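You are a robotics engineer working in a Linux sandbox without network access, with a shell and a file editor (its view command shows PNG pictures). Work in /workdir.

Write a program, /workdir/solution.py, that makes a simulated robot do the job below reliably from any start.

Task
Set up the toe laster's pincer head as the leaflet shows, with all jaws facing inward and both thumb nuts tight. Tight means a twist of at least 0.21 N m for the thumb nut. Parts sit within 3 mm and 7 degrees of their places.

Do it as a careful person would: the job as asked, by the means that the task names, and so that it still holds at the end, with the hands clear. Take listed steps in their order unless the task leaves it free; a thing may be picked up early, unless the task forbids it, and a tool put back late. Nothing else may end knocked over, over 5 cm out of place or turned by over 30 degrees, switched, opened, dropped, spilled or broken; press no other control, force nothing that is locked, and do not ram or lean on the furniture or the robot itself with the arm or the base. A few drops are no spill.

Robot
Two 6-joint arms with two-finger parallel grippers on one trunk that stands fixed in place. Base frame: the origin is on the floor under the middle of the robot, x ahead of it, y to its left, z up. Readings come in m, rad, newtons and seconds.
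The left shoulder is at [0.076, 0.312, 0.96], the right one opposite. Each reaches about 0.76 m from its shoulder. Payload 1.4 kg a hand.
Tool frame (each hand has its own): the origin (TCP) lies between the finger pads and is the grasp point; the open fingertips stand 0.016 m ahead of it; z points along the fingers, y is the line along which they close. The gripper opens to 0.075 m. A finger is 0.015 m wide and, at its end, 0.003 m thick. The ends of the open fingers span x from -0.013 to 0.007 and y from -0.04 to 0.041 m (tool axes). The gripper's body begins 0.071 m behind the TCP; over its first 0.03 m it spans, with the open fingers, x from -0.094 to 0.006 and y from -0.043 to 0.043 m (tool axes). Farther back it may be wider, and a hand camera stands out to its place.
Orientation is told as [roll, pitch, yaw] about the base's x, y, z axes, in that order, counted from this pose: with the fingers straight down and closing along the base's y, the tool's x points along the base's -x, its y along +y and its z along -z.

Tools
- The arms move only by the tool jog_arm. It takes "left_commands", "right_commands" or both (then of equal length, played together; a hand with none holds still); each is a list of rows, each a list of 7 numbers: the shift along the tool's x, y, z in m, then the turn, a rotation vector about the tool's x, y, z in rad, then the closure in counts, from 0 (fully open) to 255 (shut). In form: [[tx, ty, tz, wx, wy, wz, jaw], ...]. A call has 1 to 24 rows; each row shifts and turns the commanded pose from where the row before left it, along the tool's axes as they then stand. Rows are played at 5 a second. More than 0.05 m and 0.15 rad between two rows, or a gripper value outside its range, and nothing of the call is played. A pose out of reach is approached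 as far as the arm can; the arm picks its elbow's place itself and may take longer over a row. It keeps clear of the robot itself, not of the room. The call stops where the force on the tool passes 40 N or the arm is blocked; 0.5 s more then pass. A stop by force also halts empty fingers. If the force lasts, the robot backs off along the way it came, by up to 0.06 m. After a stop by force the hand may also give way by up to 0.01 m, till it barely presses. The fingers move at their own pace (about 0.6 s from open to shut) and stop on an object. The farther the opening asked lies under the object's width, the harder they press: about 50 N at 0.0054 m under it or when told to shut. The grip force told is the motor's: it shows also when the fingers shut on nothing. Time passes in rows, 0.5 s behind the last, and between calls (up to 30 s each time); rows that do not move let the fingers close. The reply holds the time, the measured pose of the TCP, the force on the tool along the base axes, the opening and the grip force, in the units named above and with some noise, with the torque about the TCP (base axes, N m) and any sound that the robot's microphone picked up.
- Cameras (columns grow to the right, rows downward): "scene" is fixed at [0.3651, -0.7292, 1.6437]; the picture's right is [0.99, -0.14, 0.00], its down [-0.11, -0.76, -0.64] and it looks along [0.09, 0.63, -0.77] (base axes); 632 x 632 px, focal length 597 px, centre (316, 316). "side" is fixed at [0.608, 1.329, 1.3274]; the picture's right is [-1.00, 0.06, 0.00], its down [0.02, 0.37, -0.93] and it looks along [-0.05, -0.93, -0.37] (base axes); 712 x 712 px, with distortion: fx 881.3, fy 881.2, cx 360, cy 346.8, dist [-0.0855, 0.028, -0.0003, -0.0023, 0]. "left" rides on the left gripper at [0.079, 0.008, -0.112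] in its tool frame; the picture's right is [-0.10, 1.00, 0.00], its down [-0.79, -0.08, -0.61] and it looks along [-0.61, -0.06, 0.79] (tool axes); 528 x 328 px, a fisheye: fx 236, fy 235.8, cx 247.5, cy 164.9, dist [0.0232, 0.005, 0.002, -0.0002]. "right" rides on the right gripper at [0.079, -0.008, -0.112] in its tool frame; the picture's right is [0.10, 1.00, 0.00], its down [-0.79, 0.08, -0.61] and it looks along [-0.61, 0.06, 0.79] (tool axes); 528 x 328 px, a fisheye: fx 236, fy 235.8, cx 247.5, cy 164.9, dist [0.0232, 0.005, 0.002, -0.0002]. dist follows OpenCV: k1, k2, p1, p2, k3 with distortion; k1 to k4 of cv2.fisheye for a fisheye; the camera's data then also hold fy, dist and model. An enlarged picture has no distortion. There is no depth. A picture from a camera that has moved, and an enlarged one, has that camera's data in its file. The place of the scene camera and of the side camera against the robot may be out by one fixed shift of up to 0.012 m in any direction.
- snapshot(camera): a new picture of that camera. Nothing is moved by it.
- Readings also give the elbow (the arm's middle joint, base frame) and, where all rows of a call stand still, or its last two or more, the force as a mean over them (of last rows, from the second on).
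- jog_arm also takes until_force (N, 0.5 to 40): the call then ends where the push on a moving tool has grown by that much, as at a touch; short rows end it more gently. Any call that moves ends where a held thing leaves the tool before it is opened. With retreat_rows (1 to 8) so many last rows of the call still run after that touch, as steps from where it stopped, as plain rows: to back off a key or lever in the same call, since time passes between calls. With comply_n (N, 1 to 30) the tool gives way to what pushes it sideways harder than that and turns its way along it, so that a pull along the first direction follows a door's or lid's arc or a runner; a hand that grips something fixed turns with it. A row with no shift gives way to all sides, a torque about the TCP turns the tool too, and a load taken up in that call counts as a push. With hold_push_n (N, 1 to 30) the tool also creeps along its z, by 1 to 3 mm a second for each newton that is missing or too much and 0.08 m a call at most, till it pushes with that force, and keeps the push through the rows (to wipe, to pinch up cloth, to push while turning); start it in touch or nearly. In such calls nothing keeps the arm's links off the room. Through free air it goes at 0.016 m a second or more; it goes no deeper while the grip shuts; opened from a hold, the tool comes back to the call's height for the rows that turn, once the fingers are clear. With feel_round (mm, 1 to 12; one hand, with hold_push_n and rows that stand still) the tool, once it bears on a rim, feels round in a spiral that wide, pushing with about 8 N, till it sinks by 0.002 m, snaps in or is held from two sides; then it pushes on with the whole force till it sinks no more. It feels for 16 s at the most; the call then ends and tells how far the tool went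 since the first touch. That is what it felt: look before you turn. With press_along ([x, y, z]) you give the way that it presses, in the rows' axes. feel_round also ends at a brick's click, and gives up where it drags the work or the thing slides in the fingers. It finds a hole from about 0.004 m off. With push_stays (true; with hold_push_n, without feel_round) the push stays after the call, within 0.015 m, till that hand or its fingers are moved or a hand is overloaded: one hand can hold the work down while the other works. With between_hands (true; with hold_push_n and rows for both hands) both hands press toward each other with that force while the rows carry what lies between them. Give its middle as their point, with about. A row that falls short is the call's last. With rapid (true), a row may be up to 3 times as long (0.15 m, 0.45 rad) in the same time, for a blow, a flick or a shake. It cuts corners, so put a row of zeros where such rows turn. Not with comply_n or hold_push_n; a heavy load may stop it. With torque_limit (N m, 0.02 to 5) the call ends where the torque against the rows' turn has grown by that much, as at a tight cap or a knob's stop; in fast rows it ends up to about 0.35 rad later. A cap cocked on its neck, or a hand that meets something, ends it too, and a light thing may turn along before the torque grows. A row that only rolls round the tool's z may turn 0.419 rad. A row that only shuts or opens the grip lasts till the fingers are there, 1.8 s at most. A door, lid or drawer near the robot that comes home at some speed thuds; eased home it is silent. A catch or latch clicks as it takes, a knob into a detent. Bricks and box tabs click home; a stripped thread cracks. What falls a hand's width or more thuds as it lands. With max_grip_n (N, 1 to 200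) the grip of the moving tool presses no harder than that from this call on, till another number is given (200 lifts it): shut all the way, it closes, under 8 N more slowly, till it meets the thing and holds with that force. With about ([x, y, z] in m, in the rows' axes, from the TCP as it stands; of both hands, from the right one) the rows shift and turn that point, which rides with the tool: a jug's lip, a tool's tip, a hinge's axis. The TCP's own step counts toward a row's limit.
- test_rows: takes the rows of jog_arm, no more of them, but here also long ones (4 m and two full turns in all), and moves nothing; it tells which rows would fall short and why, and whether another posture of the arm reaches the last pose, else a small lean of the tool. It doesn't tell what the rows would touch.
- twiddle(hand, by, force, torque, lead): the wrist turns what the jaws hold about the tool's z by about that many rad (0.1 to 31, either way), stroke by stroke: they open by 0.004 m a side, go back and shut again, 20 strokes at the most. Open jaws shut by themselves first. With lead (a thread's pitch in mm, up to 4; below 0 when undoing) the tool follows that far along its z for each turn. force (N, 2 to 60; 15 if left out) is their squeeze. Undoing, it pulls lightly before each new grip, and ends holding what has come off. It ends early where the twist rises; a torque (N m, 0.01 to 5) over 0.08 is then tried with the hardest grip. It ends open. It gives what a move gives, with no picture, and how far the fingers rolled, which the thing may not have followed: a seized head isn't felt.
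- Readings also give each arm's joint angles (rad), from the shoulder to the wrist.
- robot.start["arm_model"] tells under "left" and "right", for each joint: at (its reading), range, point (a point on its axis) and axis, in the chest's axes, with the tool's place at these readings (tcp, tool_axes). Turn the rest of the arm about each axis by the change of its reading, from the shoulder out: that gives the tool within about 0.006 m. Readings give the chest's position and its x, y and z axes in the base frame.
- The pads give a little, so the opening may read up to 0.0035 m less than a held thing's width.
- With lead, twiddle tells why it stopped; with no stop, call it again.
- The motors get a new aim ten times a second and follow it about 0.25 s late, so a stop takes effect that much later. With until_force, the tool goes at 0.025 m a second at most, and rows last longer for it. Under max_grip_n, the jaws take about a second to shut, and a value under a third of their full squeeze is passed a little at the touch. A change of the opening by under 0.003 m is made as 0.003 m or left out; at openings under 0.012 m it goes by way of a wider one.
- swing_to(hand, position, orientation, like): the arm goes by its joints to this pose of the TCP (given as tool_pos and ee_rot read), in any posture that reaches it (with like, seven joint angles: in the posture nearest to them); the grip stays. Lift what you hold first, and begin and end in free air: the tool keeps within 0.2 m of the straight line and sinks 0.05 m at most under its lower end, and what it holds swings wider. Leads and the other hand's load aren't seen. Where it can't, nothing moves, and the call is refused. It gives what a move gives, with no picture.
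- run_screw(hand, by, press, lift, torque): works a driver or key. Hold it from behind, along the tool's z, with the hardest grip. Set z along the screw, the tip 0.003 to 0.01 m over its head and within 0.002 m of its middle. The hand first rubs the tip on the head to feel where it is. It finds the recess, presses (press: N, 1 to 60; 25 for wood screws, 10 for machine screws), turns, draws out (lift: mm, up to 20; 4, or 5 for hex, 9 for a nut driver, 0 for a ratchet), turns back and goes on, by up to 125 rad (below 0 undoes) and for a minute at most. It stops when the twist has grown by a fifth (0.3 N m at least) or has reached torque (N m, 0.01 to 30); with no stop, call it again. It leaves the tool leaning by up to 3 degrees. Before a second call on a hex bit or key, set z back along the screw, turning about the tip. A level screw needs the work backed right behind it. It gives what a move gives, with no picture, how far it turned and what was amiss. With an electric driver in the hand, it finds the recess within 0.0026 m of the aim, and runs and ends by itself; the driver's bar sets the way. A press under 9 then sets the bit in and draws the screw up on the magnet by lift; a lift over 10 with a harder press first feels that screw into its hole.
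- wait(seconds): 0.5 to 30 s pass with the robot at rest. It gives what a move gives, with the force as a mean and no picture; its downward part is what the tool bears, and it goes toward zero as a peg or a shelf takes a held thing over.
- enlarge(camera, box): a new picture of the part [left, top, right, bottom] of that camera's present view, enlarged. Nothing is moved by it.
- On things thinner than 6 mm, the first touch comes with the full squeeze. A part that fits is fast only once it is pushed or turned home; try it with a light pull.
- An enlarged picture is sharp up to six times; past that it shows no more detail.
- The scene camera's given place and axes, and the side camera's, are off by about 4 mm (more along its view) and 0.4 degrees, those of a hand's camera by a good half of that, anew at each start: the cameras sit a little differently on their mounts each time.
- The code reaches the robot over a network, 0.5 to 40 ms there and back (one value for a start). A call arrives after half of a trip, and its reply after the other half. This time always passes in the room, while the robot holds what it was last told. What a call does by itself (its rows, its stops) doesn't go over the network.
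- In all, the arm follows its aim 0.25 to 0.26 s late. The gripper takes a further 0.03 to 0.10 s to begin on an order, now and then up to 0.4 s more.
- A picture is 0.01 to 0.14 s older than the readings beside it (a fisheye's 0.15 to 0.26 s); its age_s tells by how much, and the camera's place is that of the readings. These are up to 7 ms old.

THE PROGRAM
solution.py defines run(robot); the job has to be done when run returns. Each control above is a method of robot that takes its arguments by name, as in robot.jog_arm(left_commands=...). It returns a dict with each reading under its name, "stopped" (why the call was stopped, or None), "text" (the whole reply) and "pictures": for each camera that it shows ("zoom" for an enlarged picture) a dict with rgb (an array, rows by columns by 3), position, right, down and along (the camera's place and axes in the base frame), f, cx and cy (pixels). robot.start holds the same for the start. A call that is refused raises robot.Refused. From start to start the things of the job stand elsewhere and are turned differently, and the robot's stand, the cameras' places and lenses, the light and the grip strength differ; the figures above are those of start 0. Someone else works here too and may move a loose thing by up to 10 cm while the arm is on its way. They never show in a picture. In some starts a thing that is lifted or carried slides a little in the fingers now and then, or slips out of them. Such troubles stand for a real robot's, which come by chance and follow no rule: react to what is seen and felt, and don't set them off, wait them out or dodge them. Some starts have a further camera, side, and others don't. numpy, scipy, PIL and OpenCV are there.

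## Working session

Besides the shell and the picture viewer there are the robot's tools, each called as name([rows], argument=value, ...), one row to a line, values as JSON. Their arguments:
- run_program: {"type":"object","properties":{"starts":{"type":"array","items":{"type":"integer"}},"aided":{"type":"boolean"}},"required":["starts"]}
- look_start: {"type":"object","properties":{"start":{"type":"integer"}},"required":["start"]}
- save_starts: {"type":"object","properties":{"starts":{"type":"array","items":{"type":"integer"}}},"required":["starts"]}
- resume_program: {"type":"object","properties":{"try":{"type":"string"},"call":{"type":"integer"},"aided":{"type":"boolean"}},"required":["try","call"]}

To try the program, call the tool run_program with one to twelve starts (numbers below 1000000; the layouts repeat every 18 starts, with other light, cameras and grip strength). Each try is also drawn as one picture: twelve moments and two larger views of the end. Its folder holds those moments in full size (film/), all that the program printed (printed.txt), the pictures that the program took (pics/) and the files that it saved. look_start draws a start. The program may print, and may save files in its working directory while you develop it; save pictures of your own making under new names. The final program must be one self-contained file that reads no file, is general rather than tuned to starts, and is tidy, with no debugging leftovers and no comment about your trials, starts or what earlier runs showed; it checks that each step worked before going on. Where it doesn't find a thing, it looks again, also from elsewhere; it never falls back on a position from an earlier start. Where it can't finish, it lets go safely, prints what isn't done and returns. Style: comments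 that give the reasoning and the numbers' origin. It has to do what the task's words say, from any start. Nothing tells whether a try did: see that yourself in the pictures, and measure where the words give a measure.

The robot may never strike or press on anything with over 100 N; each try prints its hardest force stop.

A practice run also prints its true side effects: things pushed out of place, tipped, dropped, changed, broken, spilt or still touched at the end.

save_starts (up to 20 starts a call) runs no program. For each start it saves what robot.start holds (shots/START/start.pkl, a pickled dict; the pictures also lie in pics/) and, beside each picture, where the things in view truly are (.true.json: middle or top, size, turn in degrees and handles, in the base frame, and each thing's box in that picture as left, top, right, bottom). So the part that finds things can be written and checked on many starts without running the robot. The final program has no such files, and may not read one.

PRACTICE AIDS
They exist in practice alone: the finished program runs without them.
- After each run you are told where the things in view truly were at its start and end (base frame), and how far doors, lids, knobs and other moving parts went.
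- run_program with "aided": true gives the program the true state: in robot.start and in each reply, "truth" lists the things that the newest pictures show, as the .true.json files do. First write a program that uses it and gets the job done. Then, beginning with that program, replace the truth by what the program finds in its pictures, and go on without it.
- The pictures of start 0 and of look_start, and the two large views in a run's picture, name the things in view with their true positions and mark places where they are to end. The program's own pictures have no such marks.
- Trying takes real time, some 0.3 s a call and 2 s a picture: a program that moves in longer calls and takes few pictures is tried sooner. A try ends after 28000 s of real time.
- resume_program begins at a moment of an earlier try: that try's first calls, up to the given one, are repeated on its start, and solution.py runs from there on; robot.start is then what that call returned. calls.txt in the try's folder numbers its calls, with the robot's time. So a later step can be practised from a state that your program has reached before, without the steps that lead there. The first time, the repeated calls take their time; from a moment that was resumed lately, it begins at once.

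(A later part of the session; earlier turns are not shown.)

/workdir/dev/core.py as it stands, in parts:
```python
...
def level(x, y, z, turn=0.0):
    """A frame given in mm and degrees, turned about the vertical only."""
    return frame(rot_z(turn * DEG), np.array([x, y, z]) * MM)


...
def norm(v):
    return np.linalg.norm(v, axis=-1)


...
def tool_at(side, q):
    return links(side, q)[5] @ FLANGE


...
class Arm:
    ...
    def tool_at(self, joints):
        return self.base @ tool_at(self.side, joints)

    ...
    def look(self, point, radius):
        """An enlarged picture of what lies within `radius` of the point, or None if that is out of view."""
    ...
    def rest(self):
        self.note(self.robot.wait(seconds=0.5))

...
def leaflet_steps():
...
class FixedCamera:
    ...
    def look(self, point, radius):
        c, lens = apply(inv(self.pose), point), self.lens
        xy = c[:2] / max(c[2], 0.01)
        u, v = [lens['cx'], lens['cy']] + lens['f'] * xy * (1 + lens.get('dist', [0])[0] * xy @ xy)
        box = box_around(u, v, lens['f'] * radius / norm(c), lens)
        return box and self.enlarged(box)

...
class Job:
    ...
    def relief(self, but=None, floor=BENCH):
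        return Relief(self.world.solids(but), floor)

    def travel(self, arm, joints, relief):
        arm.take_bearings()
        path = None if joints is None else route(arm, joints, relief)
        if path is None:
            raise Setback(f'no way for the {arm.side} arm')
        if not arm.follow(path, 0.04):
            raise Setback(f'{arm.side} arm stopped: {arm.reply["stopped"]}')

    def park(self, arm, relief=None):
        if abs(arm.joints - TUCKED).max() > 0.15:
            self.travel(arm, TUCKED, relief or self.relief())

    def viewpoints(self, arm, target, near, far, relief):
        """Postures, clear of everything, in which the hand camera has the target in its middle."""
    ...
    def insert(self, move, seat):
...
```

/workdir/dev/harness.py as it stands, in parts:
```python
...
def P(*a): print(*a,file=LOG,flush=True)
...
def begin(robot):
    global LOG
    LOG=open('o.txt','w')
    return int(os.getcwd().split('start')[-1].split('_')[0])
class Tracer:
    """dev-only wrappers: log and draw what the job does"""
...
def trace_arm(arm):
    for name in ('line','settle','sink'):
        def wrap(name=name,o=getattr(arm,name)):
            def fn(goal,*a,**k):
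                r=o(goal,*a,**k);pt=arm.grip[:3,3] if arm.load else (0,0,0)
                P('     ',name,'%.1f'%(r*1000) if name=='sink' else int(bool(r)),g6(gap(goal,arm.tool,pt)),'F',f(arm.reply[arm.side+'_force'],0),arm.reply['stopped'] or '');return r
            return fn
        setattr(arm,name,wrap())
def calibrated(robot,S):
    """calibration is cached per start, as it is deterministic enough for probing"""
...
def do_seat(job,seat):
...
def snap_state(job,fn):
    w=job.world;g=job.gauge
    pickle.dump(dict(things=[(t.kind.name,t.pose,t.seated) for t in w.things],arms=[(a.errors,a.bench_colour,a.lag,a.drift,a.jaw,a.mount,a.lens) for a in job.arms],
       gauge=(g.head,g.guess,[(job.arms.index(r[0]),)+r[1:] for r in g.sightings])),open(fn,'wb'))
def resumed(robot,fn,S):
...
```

```bash
cd /workdir; cat dev/harness.py dev/util.py dev/plan_test.py dev/topview.py dev/mv.py dev/mont.py dev/truth.py dev/build.py; cat solution.py; ls runs; ls dev/cal
```

```text
from util import *
import traceback
LOG=None
def P(*a): print(*a,file=LOG,flush=True)
def f(v,n=1): return '['+' '.join(('%.'+str(n)+'f')%x for x in v)+']'
def g6(x): return f(np.r_[x[:3]/MM,x[3:]/DEG])
def begin(robot):
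    global LOG
    LOG=open('o.txt','w')
    return int(os.getcwd().split('start')[-1].split('_')[0])
class Tracer:
    """dev-only wrappers: log and draw what the job does"""
    def __init__(s,job):
        s.job=job;s.n=0;s.t0=time.time();w=job.world;s.quiet=False
        oj=w.judge
        def judge(view,kind,fit,paint,screens):
            fit=oj(view,kind,fit,paint,screens);fit.view,fit.screens,fit.kind=view,screens,kind;return fit
        w.judge=judge
        osh=w.sight_head
        def sh(view,shift,turn,pose=None):
            fit=osh(view,shift,turn,pose)
            if shift<5:
                a=view.camera;img=draw(view,HEAD.solid,fit.pose,screens=w.screens(view,w.head))
                if getattr(a,'load',None): draw(view,a.load.kind.solid,a.tool@a.grip,img,(0,0,255),screens=w.screens(view,a.load))
                P('   head',s.save(img),'m%.2f'%fit.match,fit.points,g6(gap(fit.pose,w.head.pose,HEAD.solid.middle)))
            return fit
        w.sight_head=sh
        os_=job.sight
        def sight(arm,thing,*a,**k):
            before=thing.pose;fit=os_(arm,thing,*a,**k);P('   sight',s.show(fit),g6(gap(fit.pose,before,thing.kind.solid.middle)));return fit
        job.sight=sight
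        ol=job.sight_load
        def sl(arm,*a,**k):
            g=arm.grip;fit=ol(arm,*a,**k);P('   load',s.show(fit),g6(gap(arm.grip,g)),'w%.1f'%(arm.width/MM));return fit
        job.sight_load=sl
    def save(s,img):
        s.n+=1;cv2.imwrite('v%03d.jpg'%s.n,img);return 'v%03d'%s.n
    def show(s,fit):
        if not hasattr(fit,'view'): return 'nofit'
        return s.save(draw(fit.view,fit.kind.solid,fit.pose,screens=fit.screens))+' s%.2f m%.2f f%.2f n%d'%(fit.score,fit.match,fit.fill,fit.points)
def trace_arm(arm):
    for name in ('line','settle','sink'):
        def wrap(name=name,o=getattr(arm,name)):
            def fn(goal,*a,**k):
                r=o(goal,*a,**k);pt=arm.grip[:3,3] if arm.load else (0,0,0)
                P('     ',name,'%.1f'%(r*1000) if name=='sink' else int(bool(r)),g6(gap(goal,arm.tool,pt)),'F',f(arm.reply[arm.side+'_force'],0),arm.reply['stopped'] or '');return r
            return fn
        setattr(arm,name,wrap())
def calibrated(robot,S):
    """calibration is cached per start, as it is deterministic enough for probing"""
    job=Job(robot);w=job.world;fn=f'/workdir/dev/cal/{S}.pkl'
    tr=things_from(layout_truth(S))
    if os.path.exists(fn):
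        head,guess,errs,rows,cols,lags=pickle.load(open(fn,'rb'))
        w.head=Thing(HEAD,head);w.things=[w.head];job.gauge=Gauge(job.arms,head,HEAD.solid.middle);job.gauge.guess=guess
        job.gauge.sightings=[(job.arms[r[0]],)+r[1:] for r in rows]
        for a,e,c,l in zip(job.arms,errs,cols,lags): a.errors,a.bench_colour,a.lag=e,c,l
        w.things+=tr
        for a in job.arms: job.park(a)
    else:
        fit=w.find_head(w.cameras[0])
        w.head=Thing(HEAD,frame(rot_z(heading(fit.pose)),(*fit.pose[:2,3],BENCH)));w.things=[w.head]+[t for t in tr if t.kind is LEAFLET]
        job.gauge=Gauge(job.arms,w.head.pose,HEAD.solid.middle)
        for a in job.arms: job.park(a,job.relief(floor=BENCH+.085))
        for a in job.arms: job.gauge_arm(a)
        os.makedirs('/workdir/dev/cal',exist_ok=True);g=job.gauge
        pickle.dump((g.head,g.guess,[a.errors for a in job.arms],[(job.arms.index(r[0]),)+r[1:] for r in g.sightings],[a.bench_colour for a in job.arms],[a.lag for a in job.arms]),open(fn,'wb'))
        w.things+=[t for t in tr if t.kind is not LEAFLET]
    h=w.head.pose;true=frame(None,(round((h[0,3]-.385)/.05)*.05+.385,round(h[1,3]/.05)*.05,BENCH));job.fix=h@inv(true)
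    for t in w.things[1:]: t.pose=job.fix@t.pose
    P('head',h[:2,3],heading(h)/DEG)
    return job
def best_move(job,seat):
    w=job.world;goal=w.head.pose@seat.pose
    Pp=np.vstack([apply(t.pose,t.kind.solid.corners)[:,:2] for t in w.things]);ground=Pp[ConvexHull(Pp).vertices]
    cand=[t for t in w.things if t.kind is seat.kind and not t.seated and (seat.kind is not PLATE or t.pose[2,2]*goal[2,2]>0)]
    rel={t:job.relief(t) for t in cand}
    ms=[m for t in cand if (m:=plan(job.arms,t,goal,rel[t]))]
    if not ms or min(m.cost for m in ms)>4.5: ms+=[m for t in cand if (m:=plan(job.arms,t,goal,rel[t],stops_for(t,rel[t],ground,goal)))]
    return min(ms,key=lambda m:m.cost) if ms else None
def do_seat(job,seat):
    for it in range(4):
        m=best_move(job,seat)
        if m is None: P('NO PLAN',seat.kind.name);return
        tl=lambda T:np.degrees(np.arccos(-(T@m.grip)[2,2]))
        P(seat.kind.name,m.arm.side,'cost %.1f tilt %.0f>%.0f'%(m.cost,tl(m.start),tl(m.end)),'seat' if m.last else 'stop',m.end[:2,3],'t%.0f'%m.arm.reply['time'])
        for a in job.arms:
            if a is not m.arm: job.park(a)
        job.pick(m)
        if not m.last: job.put_down(m);continue
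        job.insert(m,seat);m.thing.seated=True;job.sight(m.arm,m.thing);return

def snap_state(job,fn):
    w=job.world;g=job.gauge
    pickle.dump(dict(things=[(t.kind.name,t.pose,t.seated) for t in w.things],arms=[(a.errors,a.bench_colour,a.lag,a.drift,a.jaw,a.mount,a.lens) for a in job.arms],
       gauge=(g.head,g.guess,[(job.arms.index(r[0]),)+r[1:] for r in g.sightings])),open(fn,'wb'))
def resumed(robot,fn,S):
    d=pickle.load(open(fn,'rb'));pics=start(S)['pictures'];robot.start['pictures']=pics
    job=Job(robot);w=job.world
    w.things=[]
    for name,T,seated in d['things']:
        k=HEAD if name=='head' else list(HOLDER_SOCKETS)[int(T[1,3]>0)] if name=='pincer holder' else KINDS[name]
        w.things.append(Thing(k,T));w.things[-1].seated=seated
    w.head=w.things[0]
    for a,r in zip(job.arms,d['arms']): a.errors,a.bench_colour,a.lag,a.drift,a.jaw,a.mount,a.lens=r
    job.gauge=Gauge(job.arms,d['gauge'][0],HEAD.solid.middle);job.gauge.guess=d['gauge'][1];job.gauge.sightings=[(job.arms[r[0]],)+r[1:] for r in d['gauge'][2]]
    return job
import sys,pickle,json,glob,time,os
sys.path.insert(0,'/workdir/dev')
import core
from core import *
from mont import mont
np.set_printoptions(precision=3,suppress=True,linewidth=170)
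def draw(v,S,T,img=None,col=(0,255,0),z=1,screens=(),gamma=0.75):
    if img is None: img=cv2.resize((255*(v.rgb[...,::-1]/255.)**gamma).astype(np.uint8),None,fx=z,fy=z,interpolation=cv2.INTER_CUBIC)
    P,uv,n,_=v.edge_points(S,T,screens)
    for p in (uv+0.5)*z-0.5: cv2.circle(img,tuple(int(round(x*16)) for x in p),12,col,-1,cv2.LINE_AA,4)
    return img
def loadcam(f):
    c=json.load(open(f+'.json'));c['rgb']=cv2.imread(f+'.png')[...,::-1].copy();return c
def start(i): return pickle.load(open(f'/workdir/shots/{i}/start.pkl','rb'))
from truth import truth
def truth_pose(t):
    c=np.array(t['centre']);c[2]=t['foot_top_z'][0];T=frame(rot_z(t['yaw']*DEG),c);name=t['name']
    if name=='pincer holder': return T@level(0,0,0,-90)
    if 'pincer' in name: return T@level(0,0,0,-90)@level(-4.8,0,0)
    if name=='leaflet': return T@level(0,0,0,90)@level(-96.5,0,0)
    if name=='wiper plate':
        if t['tilt']: return T@level(0,0,0,-90)@level(-68,-42,0)@frame(np.diag([1.,-1,-1]),(0,0,0.01))
        return T@level(0,0,0,90)@level(-68,42,0)
    return T@level(0,0,0,90)
KINDS={k.name:k for k in (TOE,CORNER,SIDE,PAD,GUIDE,PLATE,NUT,LEAFLET)}
def things_from(tr):
    out=[]
    for t in tr:
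        T=truth_pose(t);name=t['name']
        if name=='pincer holder': k=list(HOLDER_SOCKETS)[int(T[1,3]>0)]
        else: k=KINDS[name]
        if 'pincer' in name and name!='pincer holder' and t['tilt']>20:
            T=level(0,0,0,t['yaw'])@k.rests[3];T=shifted(T,np.r_[t['centre'][:2],BENCH])
        out.append(Thing(k,T))
    return out
def layout_truth(i):
    T={}
    for s in (i%18,i%18+18,i%18+36):
        for t in truth(s): T[(t['name'],round(t['centre'][0],2),round(t['centre'][1],2))]=t
    out=[]
    for t in T.values():
        if not any(o['name']==t['name'] and norm(np.subtract(o['centre'],t['centre']))<0.02 for o in out): out.append(t)
    return out
class FakeRobot:
    def __init__(s,i): s.start=start(i)
from util import *
heads=pickle.load(open('heads.pkl','rb'))
for L in map(int,sys.argv[1:]):
    t0=time.time();r=FakeRobot(L);arms=[Arm(r,s) for s in ('left','right')]
    head=frame(None,(*heads[L][:2,3],BENCH));things=things_from(layout_truth(L))+[Thing(HEAD,head)]
    P=np.vstack([apply(t.pose,t.kind.solid.corners)[:,:2] for t in things]);ground=P[ConvexHull(P).vertices]
    line=f'{L} n={len(things)}: '
    for seat in leaflet_steps():
        goal=head@seat.pose;s=''
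        for it in range(4):
            cand=[t for t in things if t.kind is seat.kind and not t.seated]
            if seat.kind is PLATE: cand=[t for t in cand if t.pose[2,2]*goal[2,2]>0]
            if not cand: s+='none';break
            rel={t:Relief([(o.kind.solid,o.pose) for o in things if o is not t]) for t in cand}
            ms=[m for t in cand if (m:=plan(arms,t,goal,rel[t]))]
            if not ms or min(m.cost for m in ms)>4.5:
                ms+=[m for t in cand if (m:=plan(arms,t,goal,rel[t],stops_for(t,rel[t],ground,goal)))]
            if not ms: s+='FAIL'+str([[int(np.isfinite(grip_costs(a,seat.kind,p,rel[cand[0]],sp)[0]).sum()) for a in arms] for p,sp in ((cand[0].pose,TO_PICK),(goal,TO_LET_GO))]).replace(' ','');cand[0].pose=goal;cand[0].seated=True;break
            m=min(ms,key=lambda m:m.cost)
            tl=lambda T:np.degrees(np.arccos(-(T@m.grip)[2,2]))
            s+=f"{m.arm.side[0].upper()}{m.cost:.1f}/{tl(m.end):.0f}{'' if abs(m.grip[1,1])>.9 else 'x'}"
            m.thing.pose=m.end
            if m.last: m.thing.seated=True;break
            s+='>'
        line+=f'{seat.kind.name.split()[0][:3]}:{s} '
    print(line,f'{time.time()-t0:.0f}s',flush=True)
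from util import *
def topview(things,title='',extra=()):
    img=np.full((420,600,3),235,np.uint8);S=450
    f=lambda P:np.c_[300-P[:,1]*S,400-P[:,0]*S]
    cols={'red':(0,0,255),'yellow':(0,170,220),'green':(0,130,0),'cream':(170,170,170),'wood':(90,140,190),'black':(0,0,0),'white':(200,150,200),'blue':(220,120,0)}
    for solid,T,c in [(TRUNK,np.eye(4),(90,90,90))]+[(t.kind.solid,t.pose,cols[t.kind.colour]) for t in things if t.pose is not None]:
        for p in solid.prisms:
            uv=f(apply(T,p.corners));uv=cv2.convexHull((uv*16).astype(np.int32)) if p.convex or solid is LEAFLET.solid else (uv[:len(uv)//2]*16).astype(np.int32)
            cv2.polylines(img,[uv],True,c,1,cv2.LINE_AA,4)
    for y in (.3,-.3): cv2.circle(img,tuple(f(np.array([[.06,y]]))[0].astype(int).tolist()),int(.53*S),(180,180,180),1)
    cv2.putText(img,str(title),(5,20),0,.7,(0,0,0),2);return img
if __name__=='__main__':
    heads=pickle.load(open('heads.pkl','rb'))
    mont([topview(things_from(layout_truth(L))+[Thing(HEAD,heads[L])],L) for L in map(int,sys.argv[1:])],3,'/workdir/view/a.png')
from harness import *
def load_mv(fn):
    out=[]
    for name,T,pose,rgb,f_,c,_,wd,tool,m in pickle.load(open(fn,'rb')):
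        v=View(dict(rgb=rgb,f=f_,cx=c[0]+.5,cy=c[1]+.5),pose);Tt=pose@tool
        v.hand=[(FINGERS[s],shifted(Tt,s*wd/2*Tt[:3,1])) for s in (1,-1)]+[(PALM,Tt)]
        if m>0.6: out.append((name,T,v))
    return out
def rectify(v,T,x0,x1,y0,y1,k,grid=5):
    X,Y=np.meshgrid(np.arange(x0,x1,1/k),np.arange(y1,y0,-1/k));uv=v.project(apply(T,np.stack([X,Y,0*X],-1)*MM)).astype(np.float32)
    im=cv2.remap((255*(v.rgb[...,::-1]/255.)**.6).astype(np.uint8),uv[...,0],uv[...,1],cv2.INTER_CUBIC)
    for x in range(int(np.ceil(x0/grid))*grid,x1,grid):
        cv2.putText(im,str(x),(int((x-x0)*k)-6,10),0,.35,(0,255,255),1)
        for y in range(int(np.ceil(y0/grid))*grid,y1,grid): cv2.circle(im,(int((x-x0)*k),int((y1-y)*k)),1,(0,255,255),-1)
    for y in range(int(np.ceil(y0/grid))*grid,y1,grid): cv2.putText(im,str(y),(0,int((y1-y)*k)+4),0,.35,(0,255,255),1)
    return im
if __name__=='__main__':
    D=load_mv('../runs/017_start5/mv.pkl');L=[]
    for name,T,v in D:
        e=unit(apply(inv(T),v.pose[:3,3])-[0,0,.06]);L.append((-abs(e[1]),np.sign(e[1]),name,T,v))
    L.sort(key=lambda r:r[0]);W={'toe pincer':13,'corner pincer':10,'side pincer':8}
    mont([rectify(v,T@level(0,s*W[n],0)@SIDEWAYS,-14,24,24,80,11) for _,s,n,T,v in L[:4]],4,'../view/a.png');print([r[:3] for r in L[:4]])
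import sys, cv2, numpy as np
def mont(files, cols, out, scale=1.0, labels=None):
    ims=[cv2.imread(f) if isinstance(f,str) else f for f in files]
    ims=[cv2.resize(i,None,fx=scale,fy=scale,interpolation=cv2.INTER_AREA if scale<1 else cv2.INTER_CUBIC) for i in ims]
    h=max(i.shape[0] for i in ims); w=max(i.shape[1] for i in ims)
    rows=(len(ims)+cols-1)//cols
    M=np.zeros((rows*h,cols*w,3),np.uint8)
    for k,i in enumerate(ims):
        r,c=divmod(k,cols); M[r*h:r*h+i.shape[0],c*w:c*w+i.shape[1]]=i
        if labels: cv2.putText(M,str(labels[k]),(c*w+3,r*h+14),cv2.FONT_HERSHEY_SIMPLEX,0.5,(0,255,255),1)
    cv2.imwrite(out,M)
if __name__=='__main__':
    out=sys.argv[1]; cols=int(sys.argv[2]); sc=float(sys.argv[3])
    mont(sys.argv[4:],cols,out,sc,[f.split('/')[-1] for f in sys.argv[4:]])
import json,glob,sys
def truth(i):
    T={}
    out=[]
    for f in sorted(glob.glob(f'/workdir/shots/{i}/pics/*.true.json')):
        for t in json.load(open(f))['things']:
            k=(t['name'],tuple(t['centre']))
            if k not in T: T[k]=t
    return sorted(T.values(),key=lambda t:(t['name'],t['centre'][1]))
if __name__=='__main__':
    for i in map(int,sys.argv[1:]):
        print(i, ' | '.join(f"{t['name'][:4]} {t['centre'][0]*1000:.0f},{t['centre'][1]*1000:.0f},{t['centre'][2]*1000:.0f} y{t['yaw']:.0f}"+(f" T{t['tilt']}" if t['tilt'] else '') for t in truth(i)))
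import glob,sys
def build(out='/workdir/dev/core.py',extra=''):
    s=''.join(open(f).read() for f in sorted(glob.glob('/workdir/src/[a-z]_*.py')))
    open(out,'w').write(s+extra)
if __name__=='__main__':
    build()
    if len(sys.argv)>1 and sys.argv[1]=='final': build('/workdir/solution.py')
import sys
sys.path.insert(0,'/workdir/dev')
from harness import *
def run(robot):
    S=begin(robot);job=resumed(robot,'/workdir/runs/014_start5/s3.pkl',5);w=job.world;out=[]
    arm=job.arms[1];rel=job.relief();target=apply(w.head.pose,(0.04,0.01,0.06))
    for arm in job.arms[::-1]:
        ch=np.vstack([job.viewpoints(arm,target,0.19,0.26,rel) for _ in range(4)])
        cam=(arm.tool_at(ch)@arm.mount)[:,:3,3];k=[0]
        for _ in range(11 if arm.side=='right' else 6): k.append(norm(cam[:,None]-cam[k]).min(1).argmax())
        while k:
            j=k.pop(norm(ch[k]-arm.joints).argmin())
            try: job.travel(arm,ch[j],rel)
            except Setback as e: P(e);continue
            arm.rest();v=arm.look(apply(w.head.pose,(0.01,0,0.04)),0.12);fit=w.sight_head(v,4,0.6);P(fit.match,g6(gap(fit.pose,w.head.pose)))
            pose=inv(fit.pose)@v.pose
            for t in w.things:
                if t.seated:
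                    z=arm.look(apply(t.pose,(0,0,0.05)),0.035)
                    if z: out.append((t.kind.name,inv(w.head.pose)@t.pose,pose,z.rgb,z.f,z.centre,[(s,inv(v.pose)@T) for s,T in []],arm.width,inv(v.pose)@arm.tool,fit.match))
        job.park(arm,rel)
    pickle.dump(out,open('mv.pkl','wb'))
002_start0
004_start1
005_start15
005_start5
006_start15
006_start5
007_start3
007_start5
007_start8
008_start5
009_start5
010_start5
011_start5
011_start6
012_start17
012_start5
013_start5
014_start5
015_start5
016_start5
017_start5
5.pkl
```

View /workdir/start0/pics/000_scene.png

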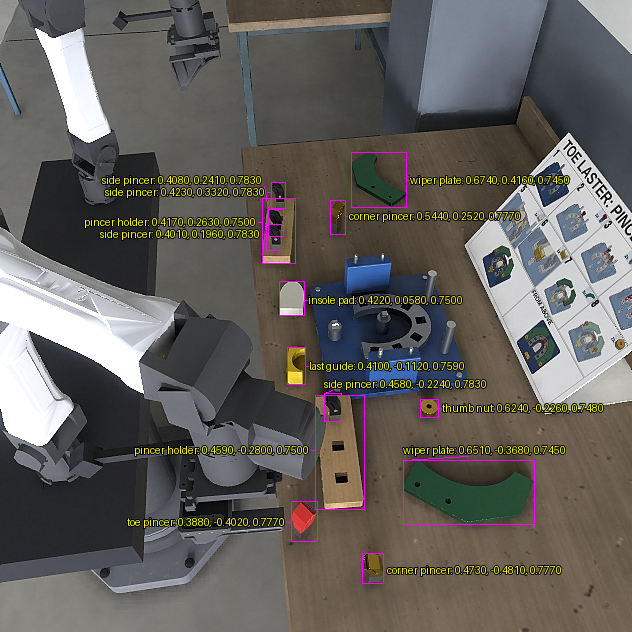

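```bash
cd /workdir/dev; export OMP_NUM_THREADS=1 OPENBLAS_NUM_THREADS=1; python3 topview.py 0 1 2 3 4 5 6 7 8; cp ../view/a.png ../view/t1.png; python3 topview.py 9 10 11 12 13 14 15 16 17; cp ../view/a.png ../view/t2.png
```

```text
(no output)
```

View /workdir/view/t1.png

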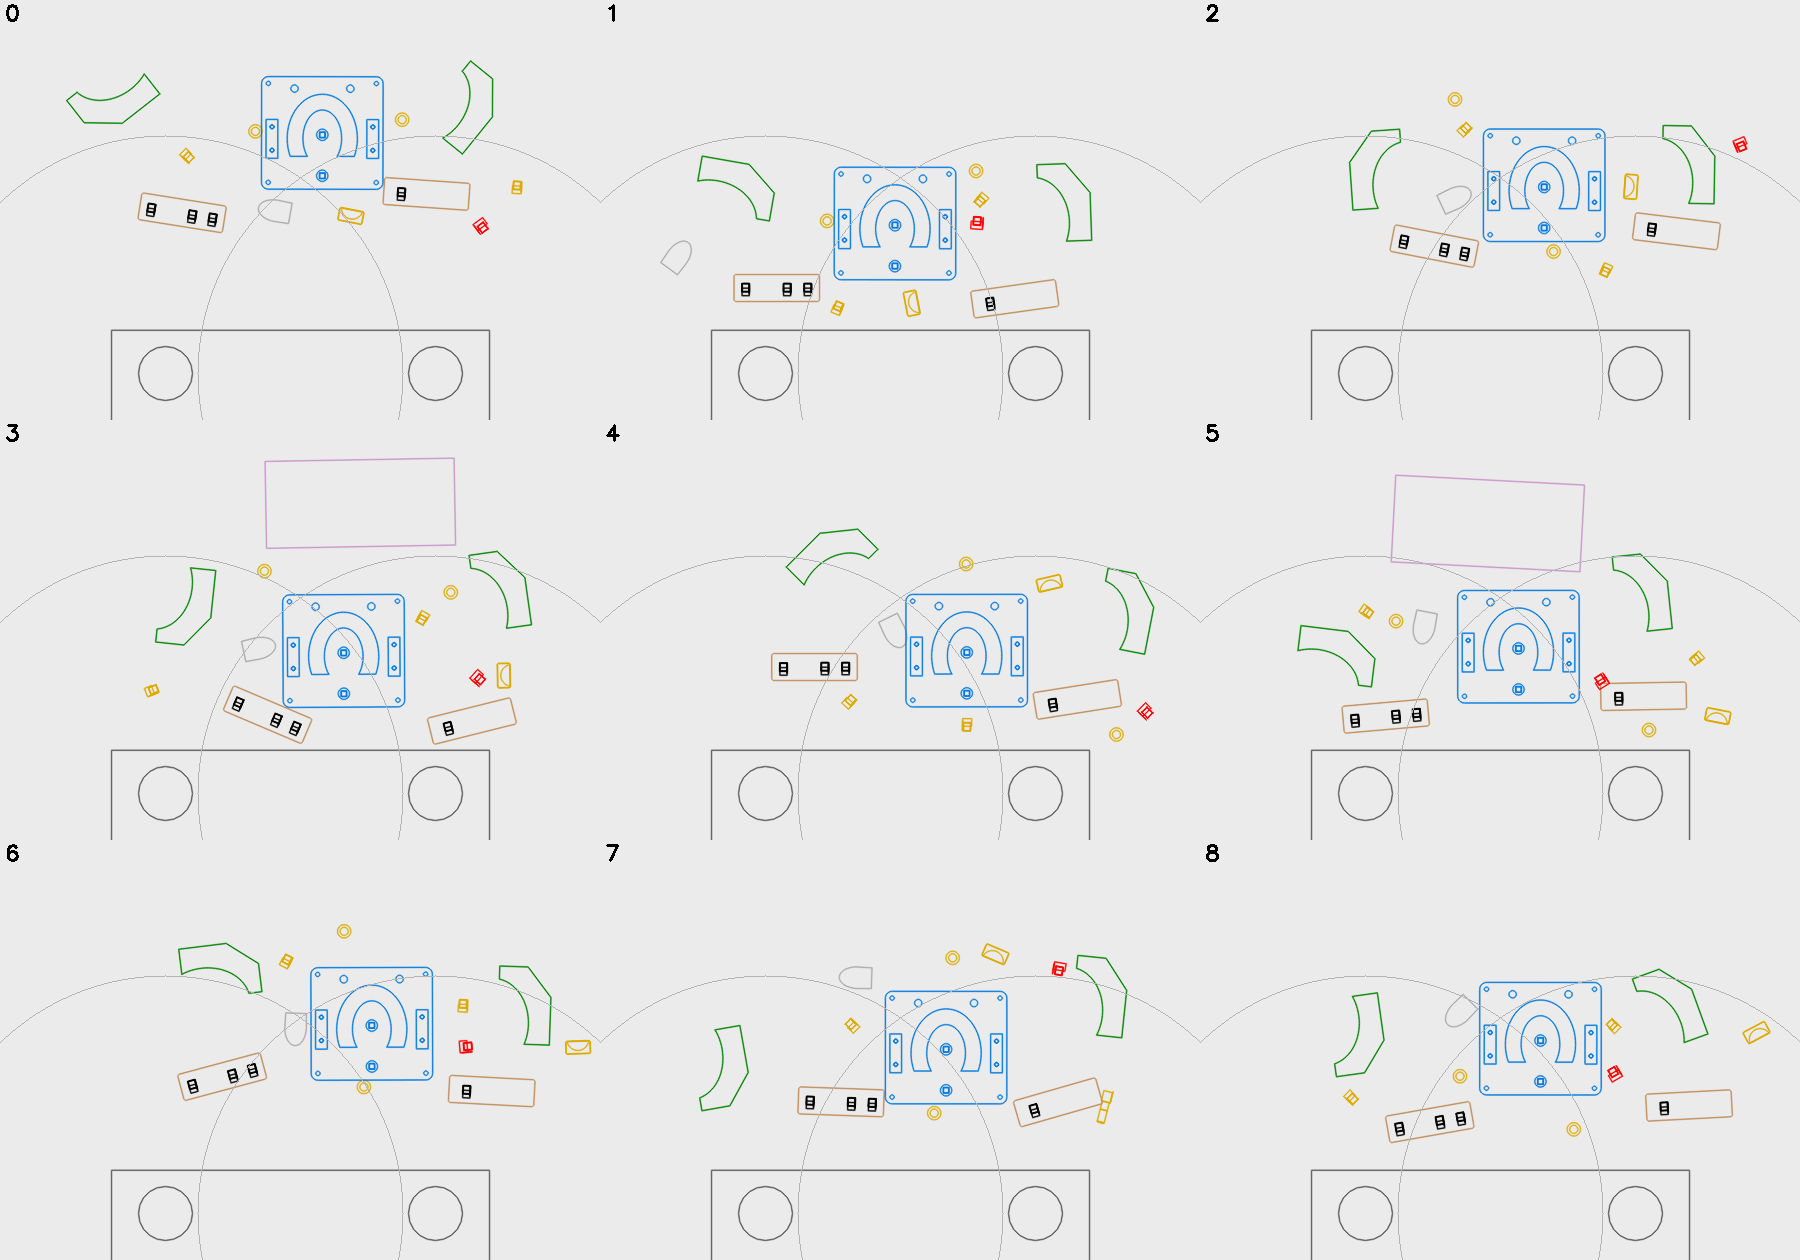

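View /workdir/view/t2.png

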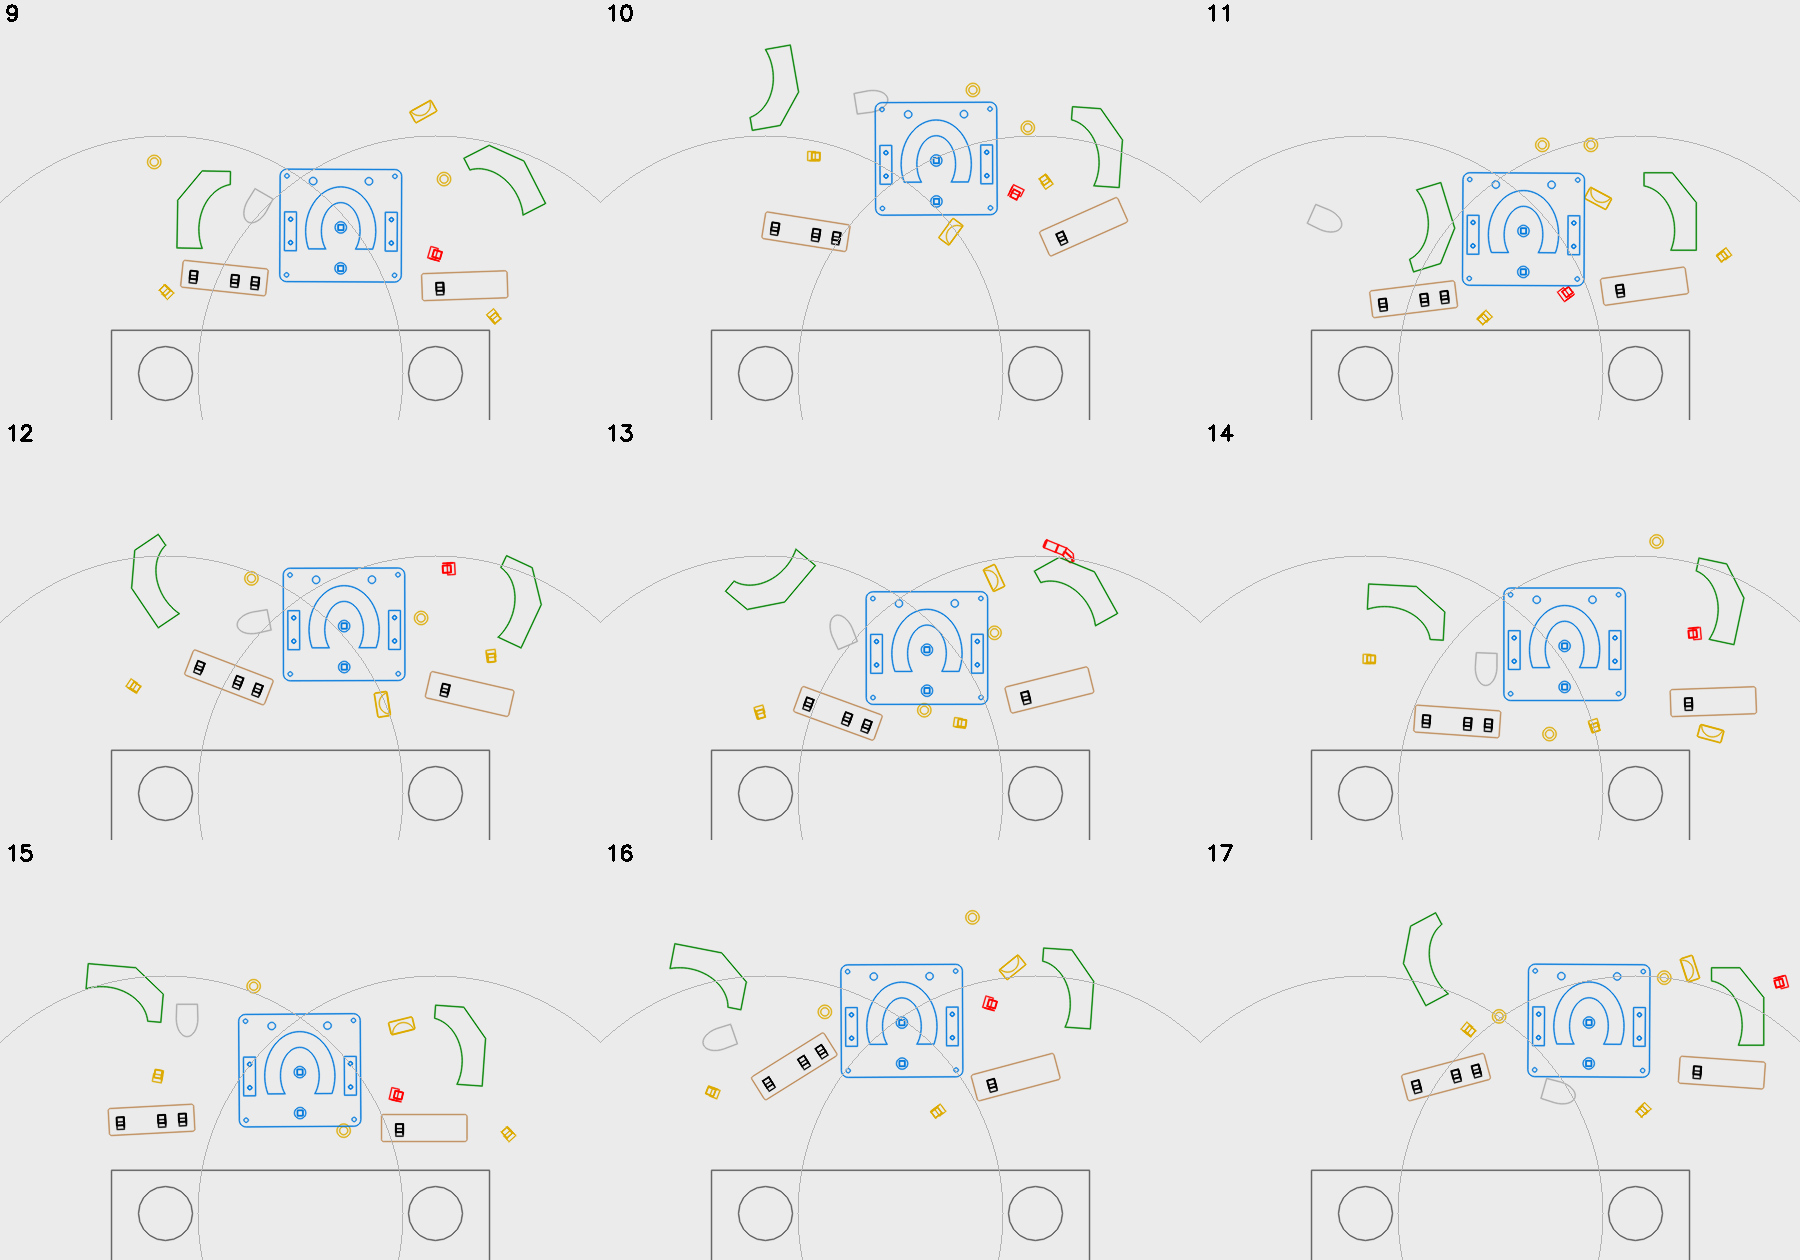

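```bash
cd /workdir/dev; export OMP_NUM_THREADS=1 OPENBLAS_NUM_THREADS=1; python3 - <<'E'
from util import *
H={0:(585,-50),1:(385,0),2:(485,-100),3:(385,-100),4:(385,-150),5:(385,-50),6:(485,-150),7:(435,-100),8:(435,-100),12:(435,-100),9:(385,-100),10:(535,-100),11:(385,-50),13:(385,-50),14:(385,-150),15:(385,0),16:(485,0),17:(485,-200)}
pickle.dump({k:level(x,y,740) for k,(x,y) in H.items()},open('heads.pkl','wb'))
E
cat > ../solution.py <<'E'
import sys
sys.path.insert(0,'/workdir/dev')
from harness import *
def run(robot):
    S=begin(robot);job=calibrated(robot,S);w=job.world;tr=Tracer(job)
    for a in job.arms: trace_arm(a)
    for k,seat in list(enumerate(leaflet_steps()))[7:11]:
        try: do_seat(job,seat)
        except Exception as e: P(traceback.format_exc());break
        snap_state(job,f's{k}.pkl');P('T',job.arms[0].reply['time'],job.arms[1].reply['time'])
    for a in job.arms: job.park(a)
E
python3 build.py
```

```text
(no output)
```

run_program(starts=[5], aided=true)

```text
start 5: the program ran to its end; ended at 139 s after 96 calls; force stops 0; side effects: none; picture: runs/018_start5/film.png
truly, at the start (base frame, m): toe pincer middle [0.309, -0.224, 0.777], turned -58.0 degrees; corner pincer middle [0.465, 0.298, 0.777], turned 146.0 degrees; corner pincer middle [0.36, -0.437, 0.777], turned 40.0 degrees; side pincer middle [0.221, 0.323, 0.783], turned -85.0 degrees; side pincer middle [0.27, -0.263, 0.783], turned -89.0 degrees; side pincer middle [0.23, 0.232, 0.783], turned -85.0 degrees; side pincer middle [0.234, 0.186, 0.783], turned -85.0 degrees; insole pad middle [0.428, 0.17, 0.75], turned 79.0 degrees; last guide middle [0.232, -0.483, 0.759], turned 79.0 degrees; wiper plate middle [0.365, 0.365, 0.745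], turned 173.0 degrees; wiper plate middle [0.506, -0.315, 0.745], turned 96.0 degrees; thumb nut middle [0.443, 0.232, 0.748], turned -90.0 degrees; thumb nut middle [0.201, -0.33, 0.748], turned 71.0 degrees; pincer holder middle [0.232, 0.255, 0.75], turned -85.0 degrees; pincer holder middle [0.276, -0.318, 0.75], turned -89.0 degrees; leaflet middle [0.66, 0.028, 0.873], turned -93.0 degrees
truly, at the end (base frame, m): toe pincer middle [0.309, -0.224, 0.777], turned -58.0 degrees; corner pincer middle [0.465, 0.298, 0.777], turned 146.0 degrees; corner pincer middle [0.36, -0.437, 0.777], turned 40.0 degrees; side pincer middle [0.221, 0.323, 0.783], turned -85.0 degrees; side pincer middle [0.27, -0.263, 0.783], turned -89.0 degrees; side pincer middle [0.23, 0.232, 0.783], turned -85.0 degrees; side pincer middle [0.234, 0.186, 0.783], turned -85.0 degrees; insole pad middle [0.334, -0.058, 0.788], turned -92.0 degrees; last guide middle [0.239, -0.031, 0.761], turned -175.0 degrees; wiper plate middle [0.425, 0.39, 0.745], turned 174.0 degrees; wiper plate middle [0.506, -0.315, 0.745], turned 96.0 degrees; thumb nut middle [0.443, 0.232, 0.748], turned -90.0 degrees; thumb nut middle [0.201, -0.33, 0.748], turned 71.0 degrees; pincer holder middle [0.276, -0.318, 0.75], turned -89.0 degrees; pincer holder middle [0.232, 0.255, 0.75], turned -85.0 degrees
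```

```bash
cd /workdir/runs/018_start5; cat o.txt; ls
```

```text
head [ 0.39  -0.043] 0.2544022275149411
insole pad left cost 4.5 tilt 0>0 stop [0.36 0.19] t4
   sight v001 s0.82 m0.88 f0.90 n205 [-0.3 0.8 -0.1 0.1 -0.2 0.2]
      line 1 [1.5 1.5 0.0 -0.0 0.0 -0.2] F [0 0 1] 
      settle 1 [0.2 0.1 0.2 -0.3 0.1 -0.1] F [0 0 -0] 
      line 1 [1.2 -0.3 5.5 -0.1 -0.4 -0.0] F [0 -0 -2] 
   load v002 s0.62 m0.83 f0.42 n193 [0.0 0.2 -0.4 0.2 0.1 -0.1] w47.2
   load v003 s0.84 m0.91 f0.59 n194 [0.1 -0.1 -0.0 0.2 0.1 0.0] w47.2
      line 1 [1.2 -0.3 0.0 -0.1 -0.4 -0.3] F [-1 0 -0] 
      settle 1 [1.2 -0.3 -1.0 -0.1 -0.4 -0.3] F [-1 0 -0] 
      line 1 [0.6 0.2 -1.7 0.0 0.1 0.1] F [0 1 4] 
      line 1 [-0.9 0.7 0.1 0.1 0.2 -0.3] F [-0 0 -1] 
insole pad left cost 1.0 tilt 0>0 seat [ 0.386 -0.044] t34
   sight v004 s0.90 m0.97 f0.84 n198 [-0.9 0.9 0.4 0.1 0.0 -0.0]
      line 1 [0.5 0.0 -0.0 -0.1 -0.3 0.1] F [0 1 1] 
      settle 1 [-0.0 0.6 -0.2 0.1 -0.1 -0.2] F [-1 -0 1] 
      line 1 [1.5 -0.6 1.4 -0.1 -0.2 0.2] F [0 -0 -1] 
   load v005 s0.89 m0.96 f0.89 n190 [0.9 0.2 -0.6 -0.3 0.1 -0.0] w47.6
   load v006 s0.82 m0.91 f0.58 n189 [0.1 0.0 -0.1 -0.1 0.1 0.0] w47.6
   head v007 m0.91 936 [-0.3 0.1 0.2 -0.1 0.1 -0.0]
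      line 1 [1.6 -0.5 3.2 0.0 -0.2 0.0] F [0 -1 3] 
      settle 1 [0.1 -0.2 0.6 -0.0 0.1 0.0] F [-1 0 -1] 
   load v008 s0.82 m0.90 f0.59 n189 [-0.0 0.0 -0.1 -0.0 -0.2 -0.0] w47.6
   head v009 m0.92 877 [-0.1 0.6 0.3 -0.1 0.1 -0.0]
      settle 1 [-0.2 0.3 0.1 -0.0 0.4 0.0] F [-0 1 -1] 
      sink 4.6 [-0.3 0.4 -4.6 0.2 0.6 0.0] F [-2 1 4] 
      line 1 [-0.5 -0.1 -11.2 0.5 0.2 -0.1] F [-1 1 6] 
      line 1 [0.4 -1.3 3.1 -0.3 -0.3 -0.2] F [0 -1 -1] 
   sight v010 s0.11 m0.27 f0.09 n198 [-18.2 -6.9 0.3 0.9 0.3 -1.1]
T 77.4 9.7
last guide right cost 1.1 tilt 0>0 seat [ 0.295 -0.044] t10
   sight v011 s0.79 m0.83 f0.85 n285 [0.8 -1.3 -0.7 -0.1 -0.3 -0.4]
      line 1 [0.1 0.2 -0.0 -0.1 -0.2 0.1] F [0 -0 0] 
      settle 1 [0.3 -0.2 0.2 -0.2 -0.2 -0.1] F [0 0 0] 
      line 1 [1.2 -1.3 2.9 -0.2 -0.1 -0.0] F [-0 -0 -1] 
   load v012 s0.79 m0.84 f0.79 n223 [0.6 -0.1 0.2 -0.2 -0.1 0.2] w27.6
   load v013 s0.82 m0.88 f0.69 n223 [0.3 0.0 -0.3 -0.0 0.2 -0.0] w27.6
   head v014 m0.90 533 [0.3 0.1 0.6 0.1 -0.2 0.1]
      line 1 [-0.3 -1.3 -1.1 0.1 -0.0 0.1] F [0 1 -0] 
      settle 1 [0.5 -0.2 1.5 0.1 -0.0 -0.1] F [-0 1 -1] 
   load v015 s0.82 m0.88 f0.71 n223 [0.1 -0.0 -0.1 -0.0 0.0 0.0] w27.6
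   head v016 m0.89 518 [0.3 1.3 0.4 0.2 -0.2 0.2]
      settle 1 [-0.1 0.2 -0.0 -0.1 -0.0 0.0] F [-0 0 0] 
      sink 5.7 [-1.6 -1.5 -5.7 -0.3 0.2 0.3] F [1 1 5] 
      line 1 [-1.6 -1.7 -11.9 -0.3 0.4 0.0] F [-0 1 9] 
      line 1 [0.8 0.9 2.8 0.3 -0.3 0.1] F [-1 -1 0] 
   sight v017 s0.06 m0.17 f-0.03 n315 [-7.9 6.3 -0.3 0.2 0.1 1.6]
T 82.9 116.0
wiper plate left cost 2.3 tilt 0>0 seat [0.351 0.068] t83
   sight v018 s0.06 m0.13 f0.15 n261 [12.7 -19.6 1.4 -0.2 -0.5 1.7]
Traceback (most recent call last):
  File "solution.py", line 8, in run
    try: do_seat(job,seat)
         ~~~~~~~^^^^^^^^^^
  File "/workdir/dev/harness.py", line 89, in do_seat
    job.pick(m)
    ~~~~~~~~^^^
  File "/workdir/dev/core.py", line 1455, in pick
    raise Setback(f'the {thing.kind.name} is not where it was')
core.Setback: the wiper plate is not where it was

calls.txt
film
film.png
o.txt
pics
printed.txt
s7.pkl
s8.pkl
solution.py
v001.jpg
v002.jpg
v003.jpg
v004.jpg
v005.jpg
v006.jpg
v007.jpg
v008.jpg
v009.jpg
v010.jpg
v011.jpg
v012.jpg
v013.jpg
v014.jpg
v015.jpg
v016.jpg
v017.jpg
v018.jpg
```

View /workdir/runs/018_start5/film.png

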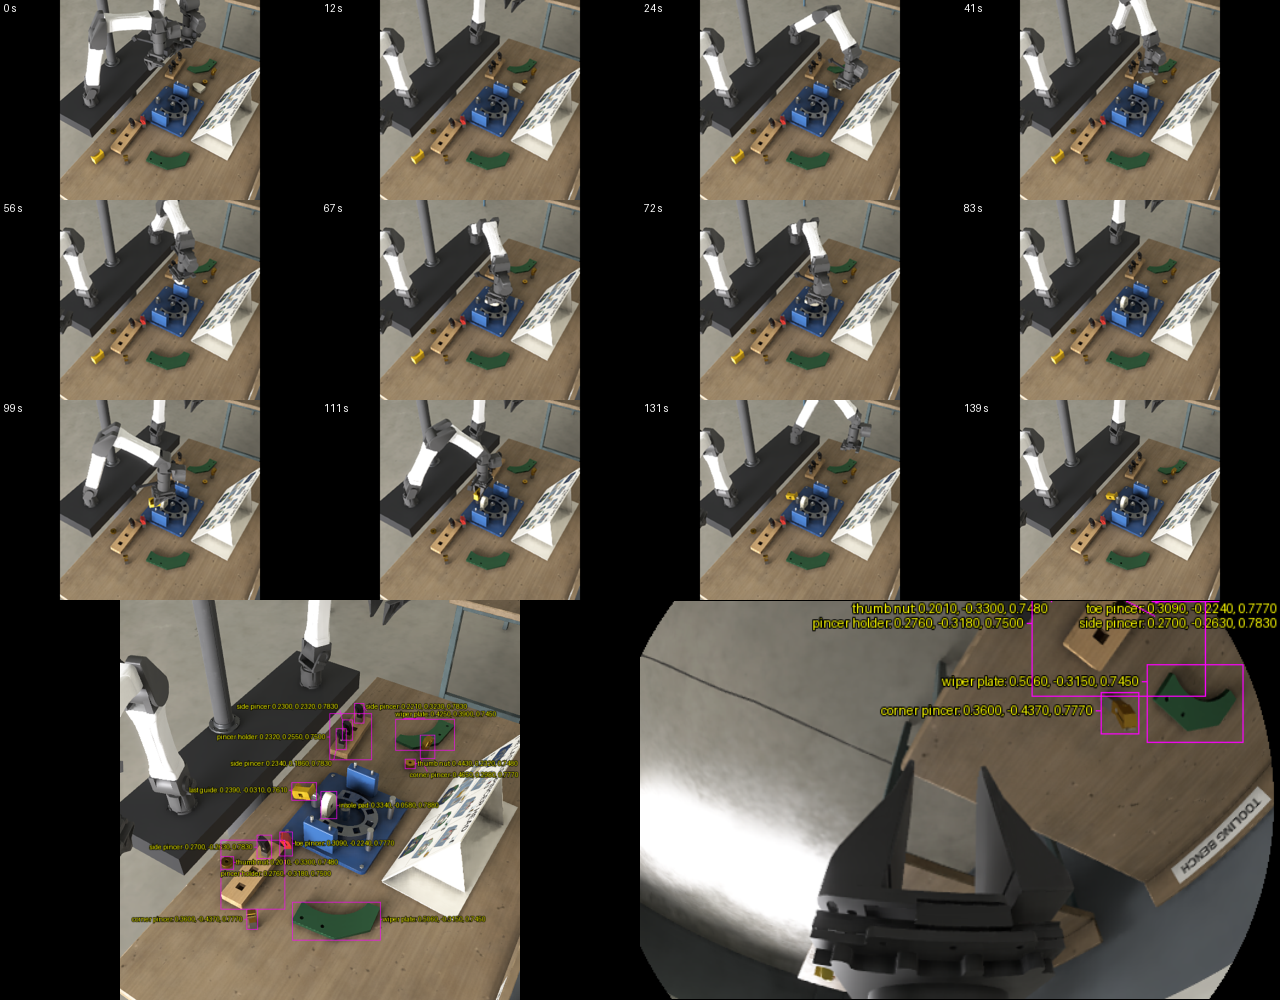

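```bash
cd /workdir/dev; cat > ../solution.py <<'E'
import sys
sys.path.insert(0,'/workdir/dev')
from harness import *
def run(robot):
    S=begin(robot);job=resumed(robot,'/workdir/runs/018_start5/s8.pkl',5);w=job.world;out=[]
    rel=job.relief(floor=BENCH+0.09)
    for arm in job.arms:
      for name,target in (('pad',np.array([.339,-.051,.788])),('guide',np.array([.244,-.024,.761]))):
        ch=np.vstack([job.viewpoints(arm,target,0.19,0.28,rel) for _ in range(6)])
        cam=(arm.tool_at(ch)@arm.mount)[:,:3,3];k=[cam[:,2].argmin()]
        low=cam[:,2]<np.percentile(cam[:,2],40);ch,cam=ch[low],cam[low];k=[cam[:,2].argmin()]
        for _ in range(3): k.append(norm(cam[:,None]-cam[k]).min(1).argmax())
        while k:
            j=k.pop(norm(ch[k]-arm.joints).argmin())
            try: job.travel(arm,ch[j],rel)
            except Setback as e: P(e);continue
            arm.rest();z=arm.look(target,0.055)
            out.append((name,z.pose,z.rgb,z.f,z.centre));cv2.imwrite('u%02d.jpg'%len(out),(255*(z.rgb[...,::-1]/255.)**.7).astype(np.uint8))
      job.park(arm,rel)
    pickle.dump(out,open('under.pkl','wb'))
E
tail -2 ../runs/018_start5/calls.txt | cut -c1-200
```

```text
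95 137.7 s jog_arm
96 139.2 s jog_arm
```

resume_program(try="018_start5", call=96, aided=true)

```text
start 5: the program ran to its end; ended at 240 s after 56 calls; force stops 0; side effects: none; picture: runs/019_start5/film.png
truly, at the start (base frame, m): toe pincer middle [0.309, -0.224, 0.777], turned -58.0 degrees; corner pincer middle [0.465, 0.298, 0.777], turned 146.0 degrees; corner pincer middle [0.36, -0.437, 0.777], turned 40.0 degrees; side pincer middle [0.221, 0.323, 0.783], turned -85.0 degrees; side pincer middle [0.27, -0.263, 0.783], turned -89.0 degrees; side pincer middle [0.23, 0.232, 0.783], turned -85.0 degrees; side pincer middle [0.234, 0.186, 0.783], turned -85.0 degrees; insole pad middle [0.428, 0.17, 0.75], turned 79.0 degrees; last guide middle [0.232, -0.483, 0.759], turned 79.0 degrees; wiper plate middle [0.365, 0.365, 0.745], turned 173.0 degrees; wiper plate middle [0.506, -0.315, 0.745], turned 96.0 degrees; thumb nut middle [0.443, 0.232, 0.748], turned -90.0 degrees; thumb nut middle [0.201, -0.33, 0.748], turned 71.0 degrees; pincer holder middle [0.232, 0.255, 0.75], turned -85.0 degrees; pincer holder middle [0.276, -0.318, 0.75], turned -89.0 degrees; leaflet middle [0.66, 0.028, 0.873], turned -93.0 degrees
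truly, at the end (base frame, m): toe pincer middle [0.309, -0.224, 0.777], turned -58.0 degrees; corner pincer middle [0.465, 0.298, 0.777], turned 146.0 degrees; corner pincer middle [0.36, -0.437, 0.777], turned 40.0 degrees; side pincer middle [0.221, 0.323, 0.783], turned -85.0 degrees; side pincer middle [0.27, -0.263, 0.783], turned -89.0 degrees; side pincer middle [0.23, 0.232, 0.783], turned -85.0 degrees; side pincer middle [0.234, 0.186, 0.783], turned -85.0 degrees; insole pad middle [0.334, -0.058, 0.788], turned -92.0 degrees; last guide middle [0.239, -0.031, 0.761], turned -175.0 degrees; wiper plate middle [0.425, 0.39, 0.745], turned 174.0 degrees; wiper plate middle [0.506, -0.315, 0.745], turned 96.0 degrees; thumb nut middle [0.443, 0.232, 0.748], turned -90.0 degrees; thumb nut middle [0.201, -0.33, 0.748], turned 71.0 degrees; pincer holder middle [0.276, -0.318, 0.75], turned -89.0 degrees; pincer holder middle [0.232, 0.255, 0.75], turned -85.0 degrees
```

```bash
cd /workdir/runs/019_start5; cat o.txt; python3 ../../dev/mont.py ../../view/a.png 4 0.8 u*.jpg
```

```text
(no output)
```

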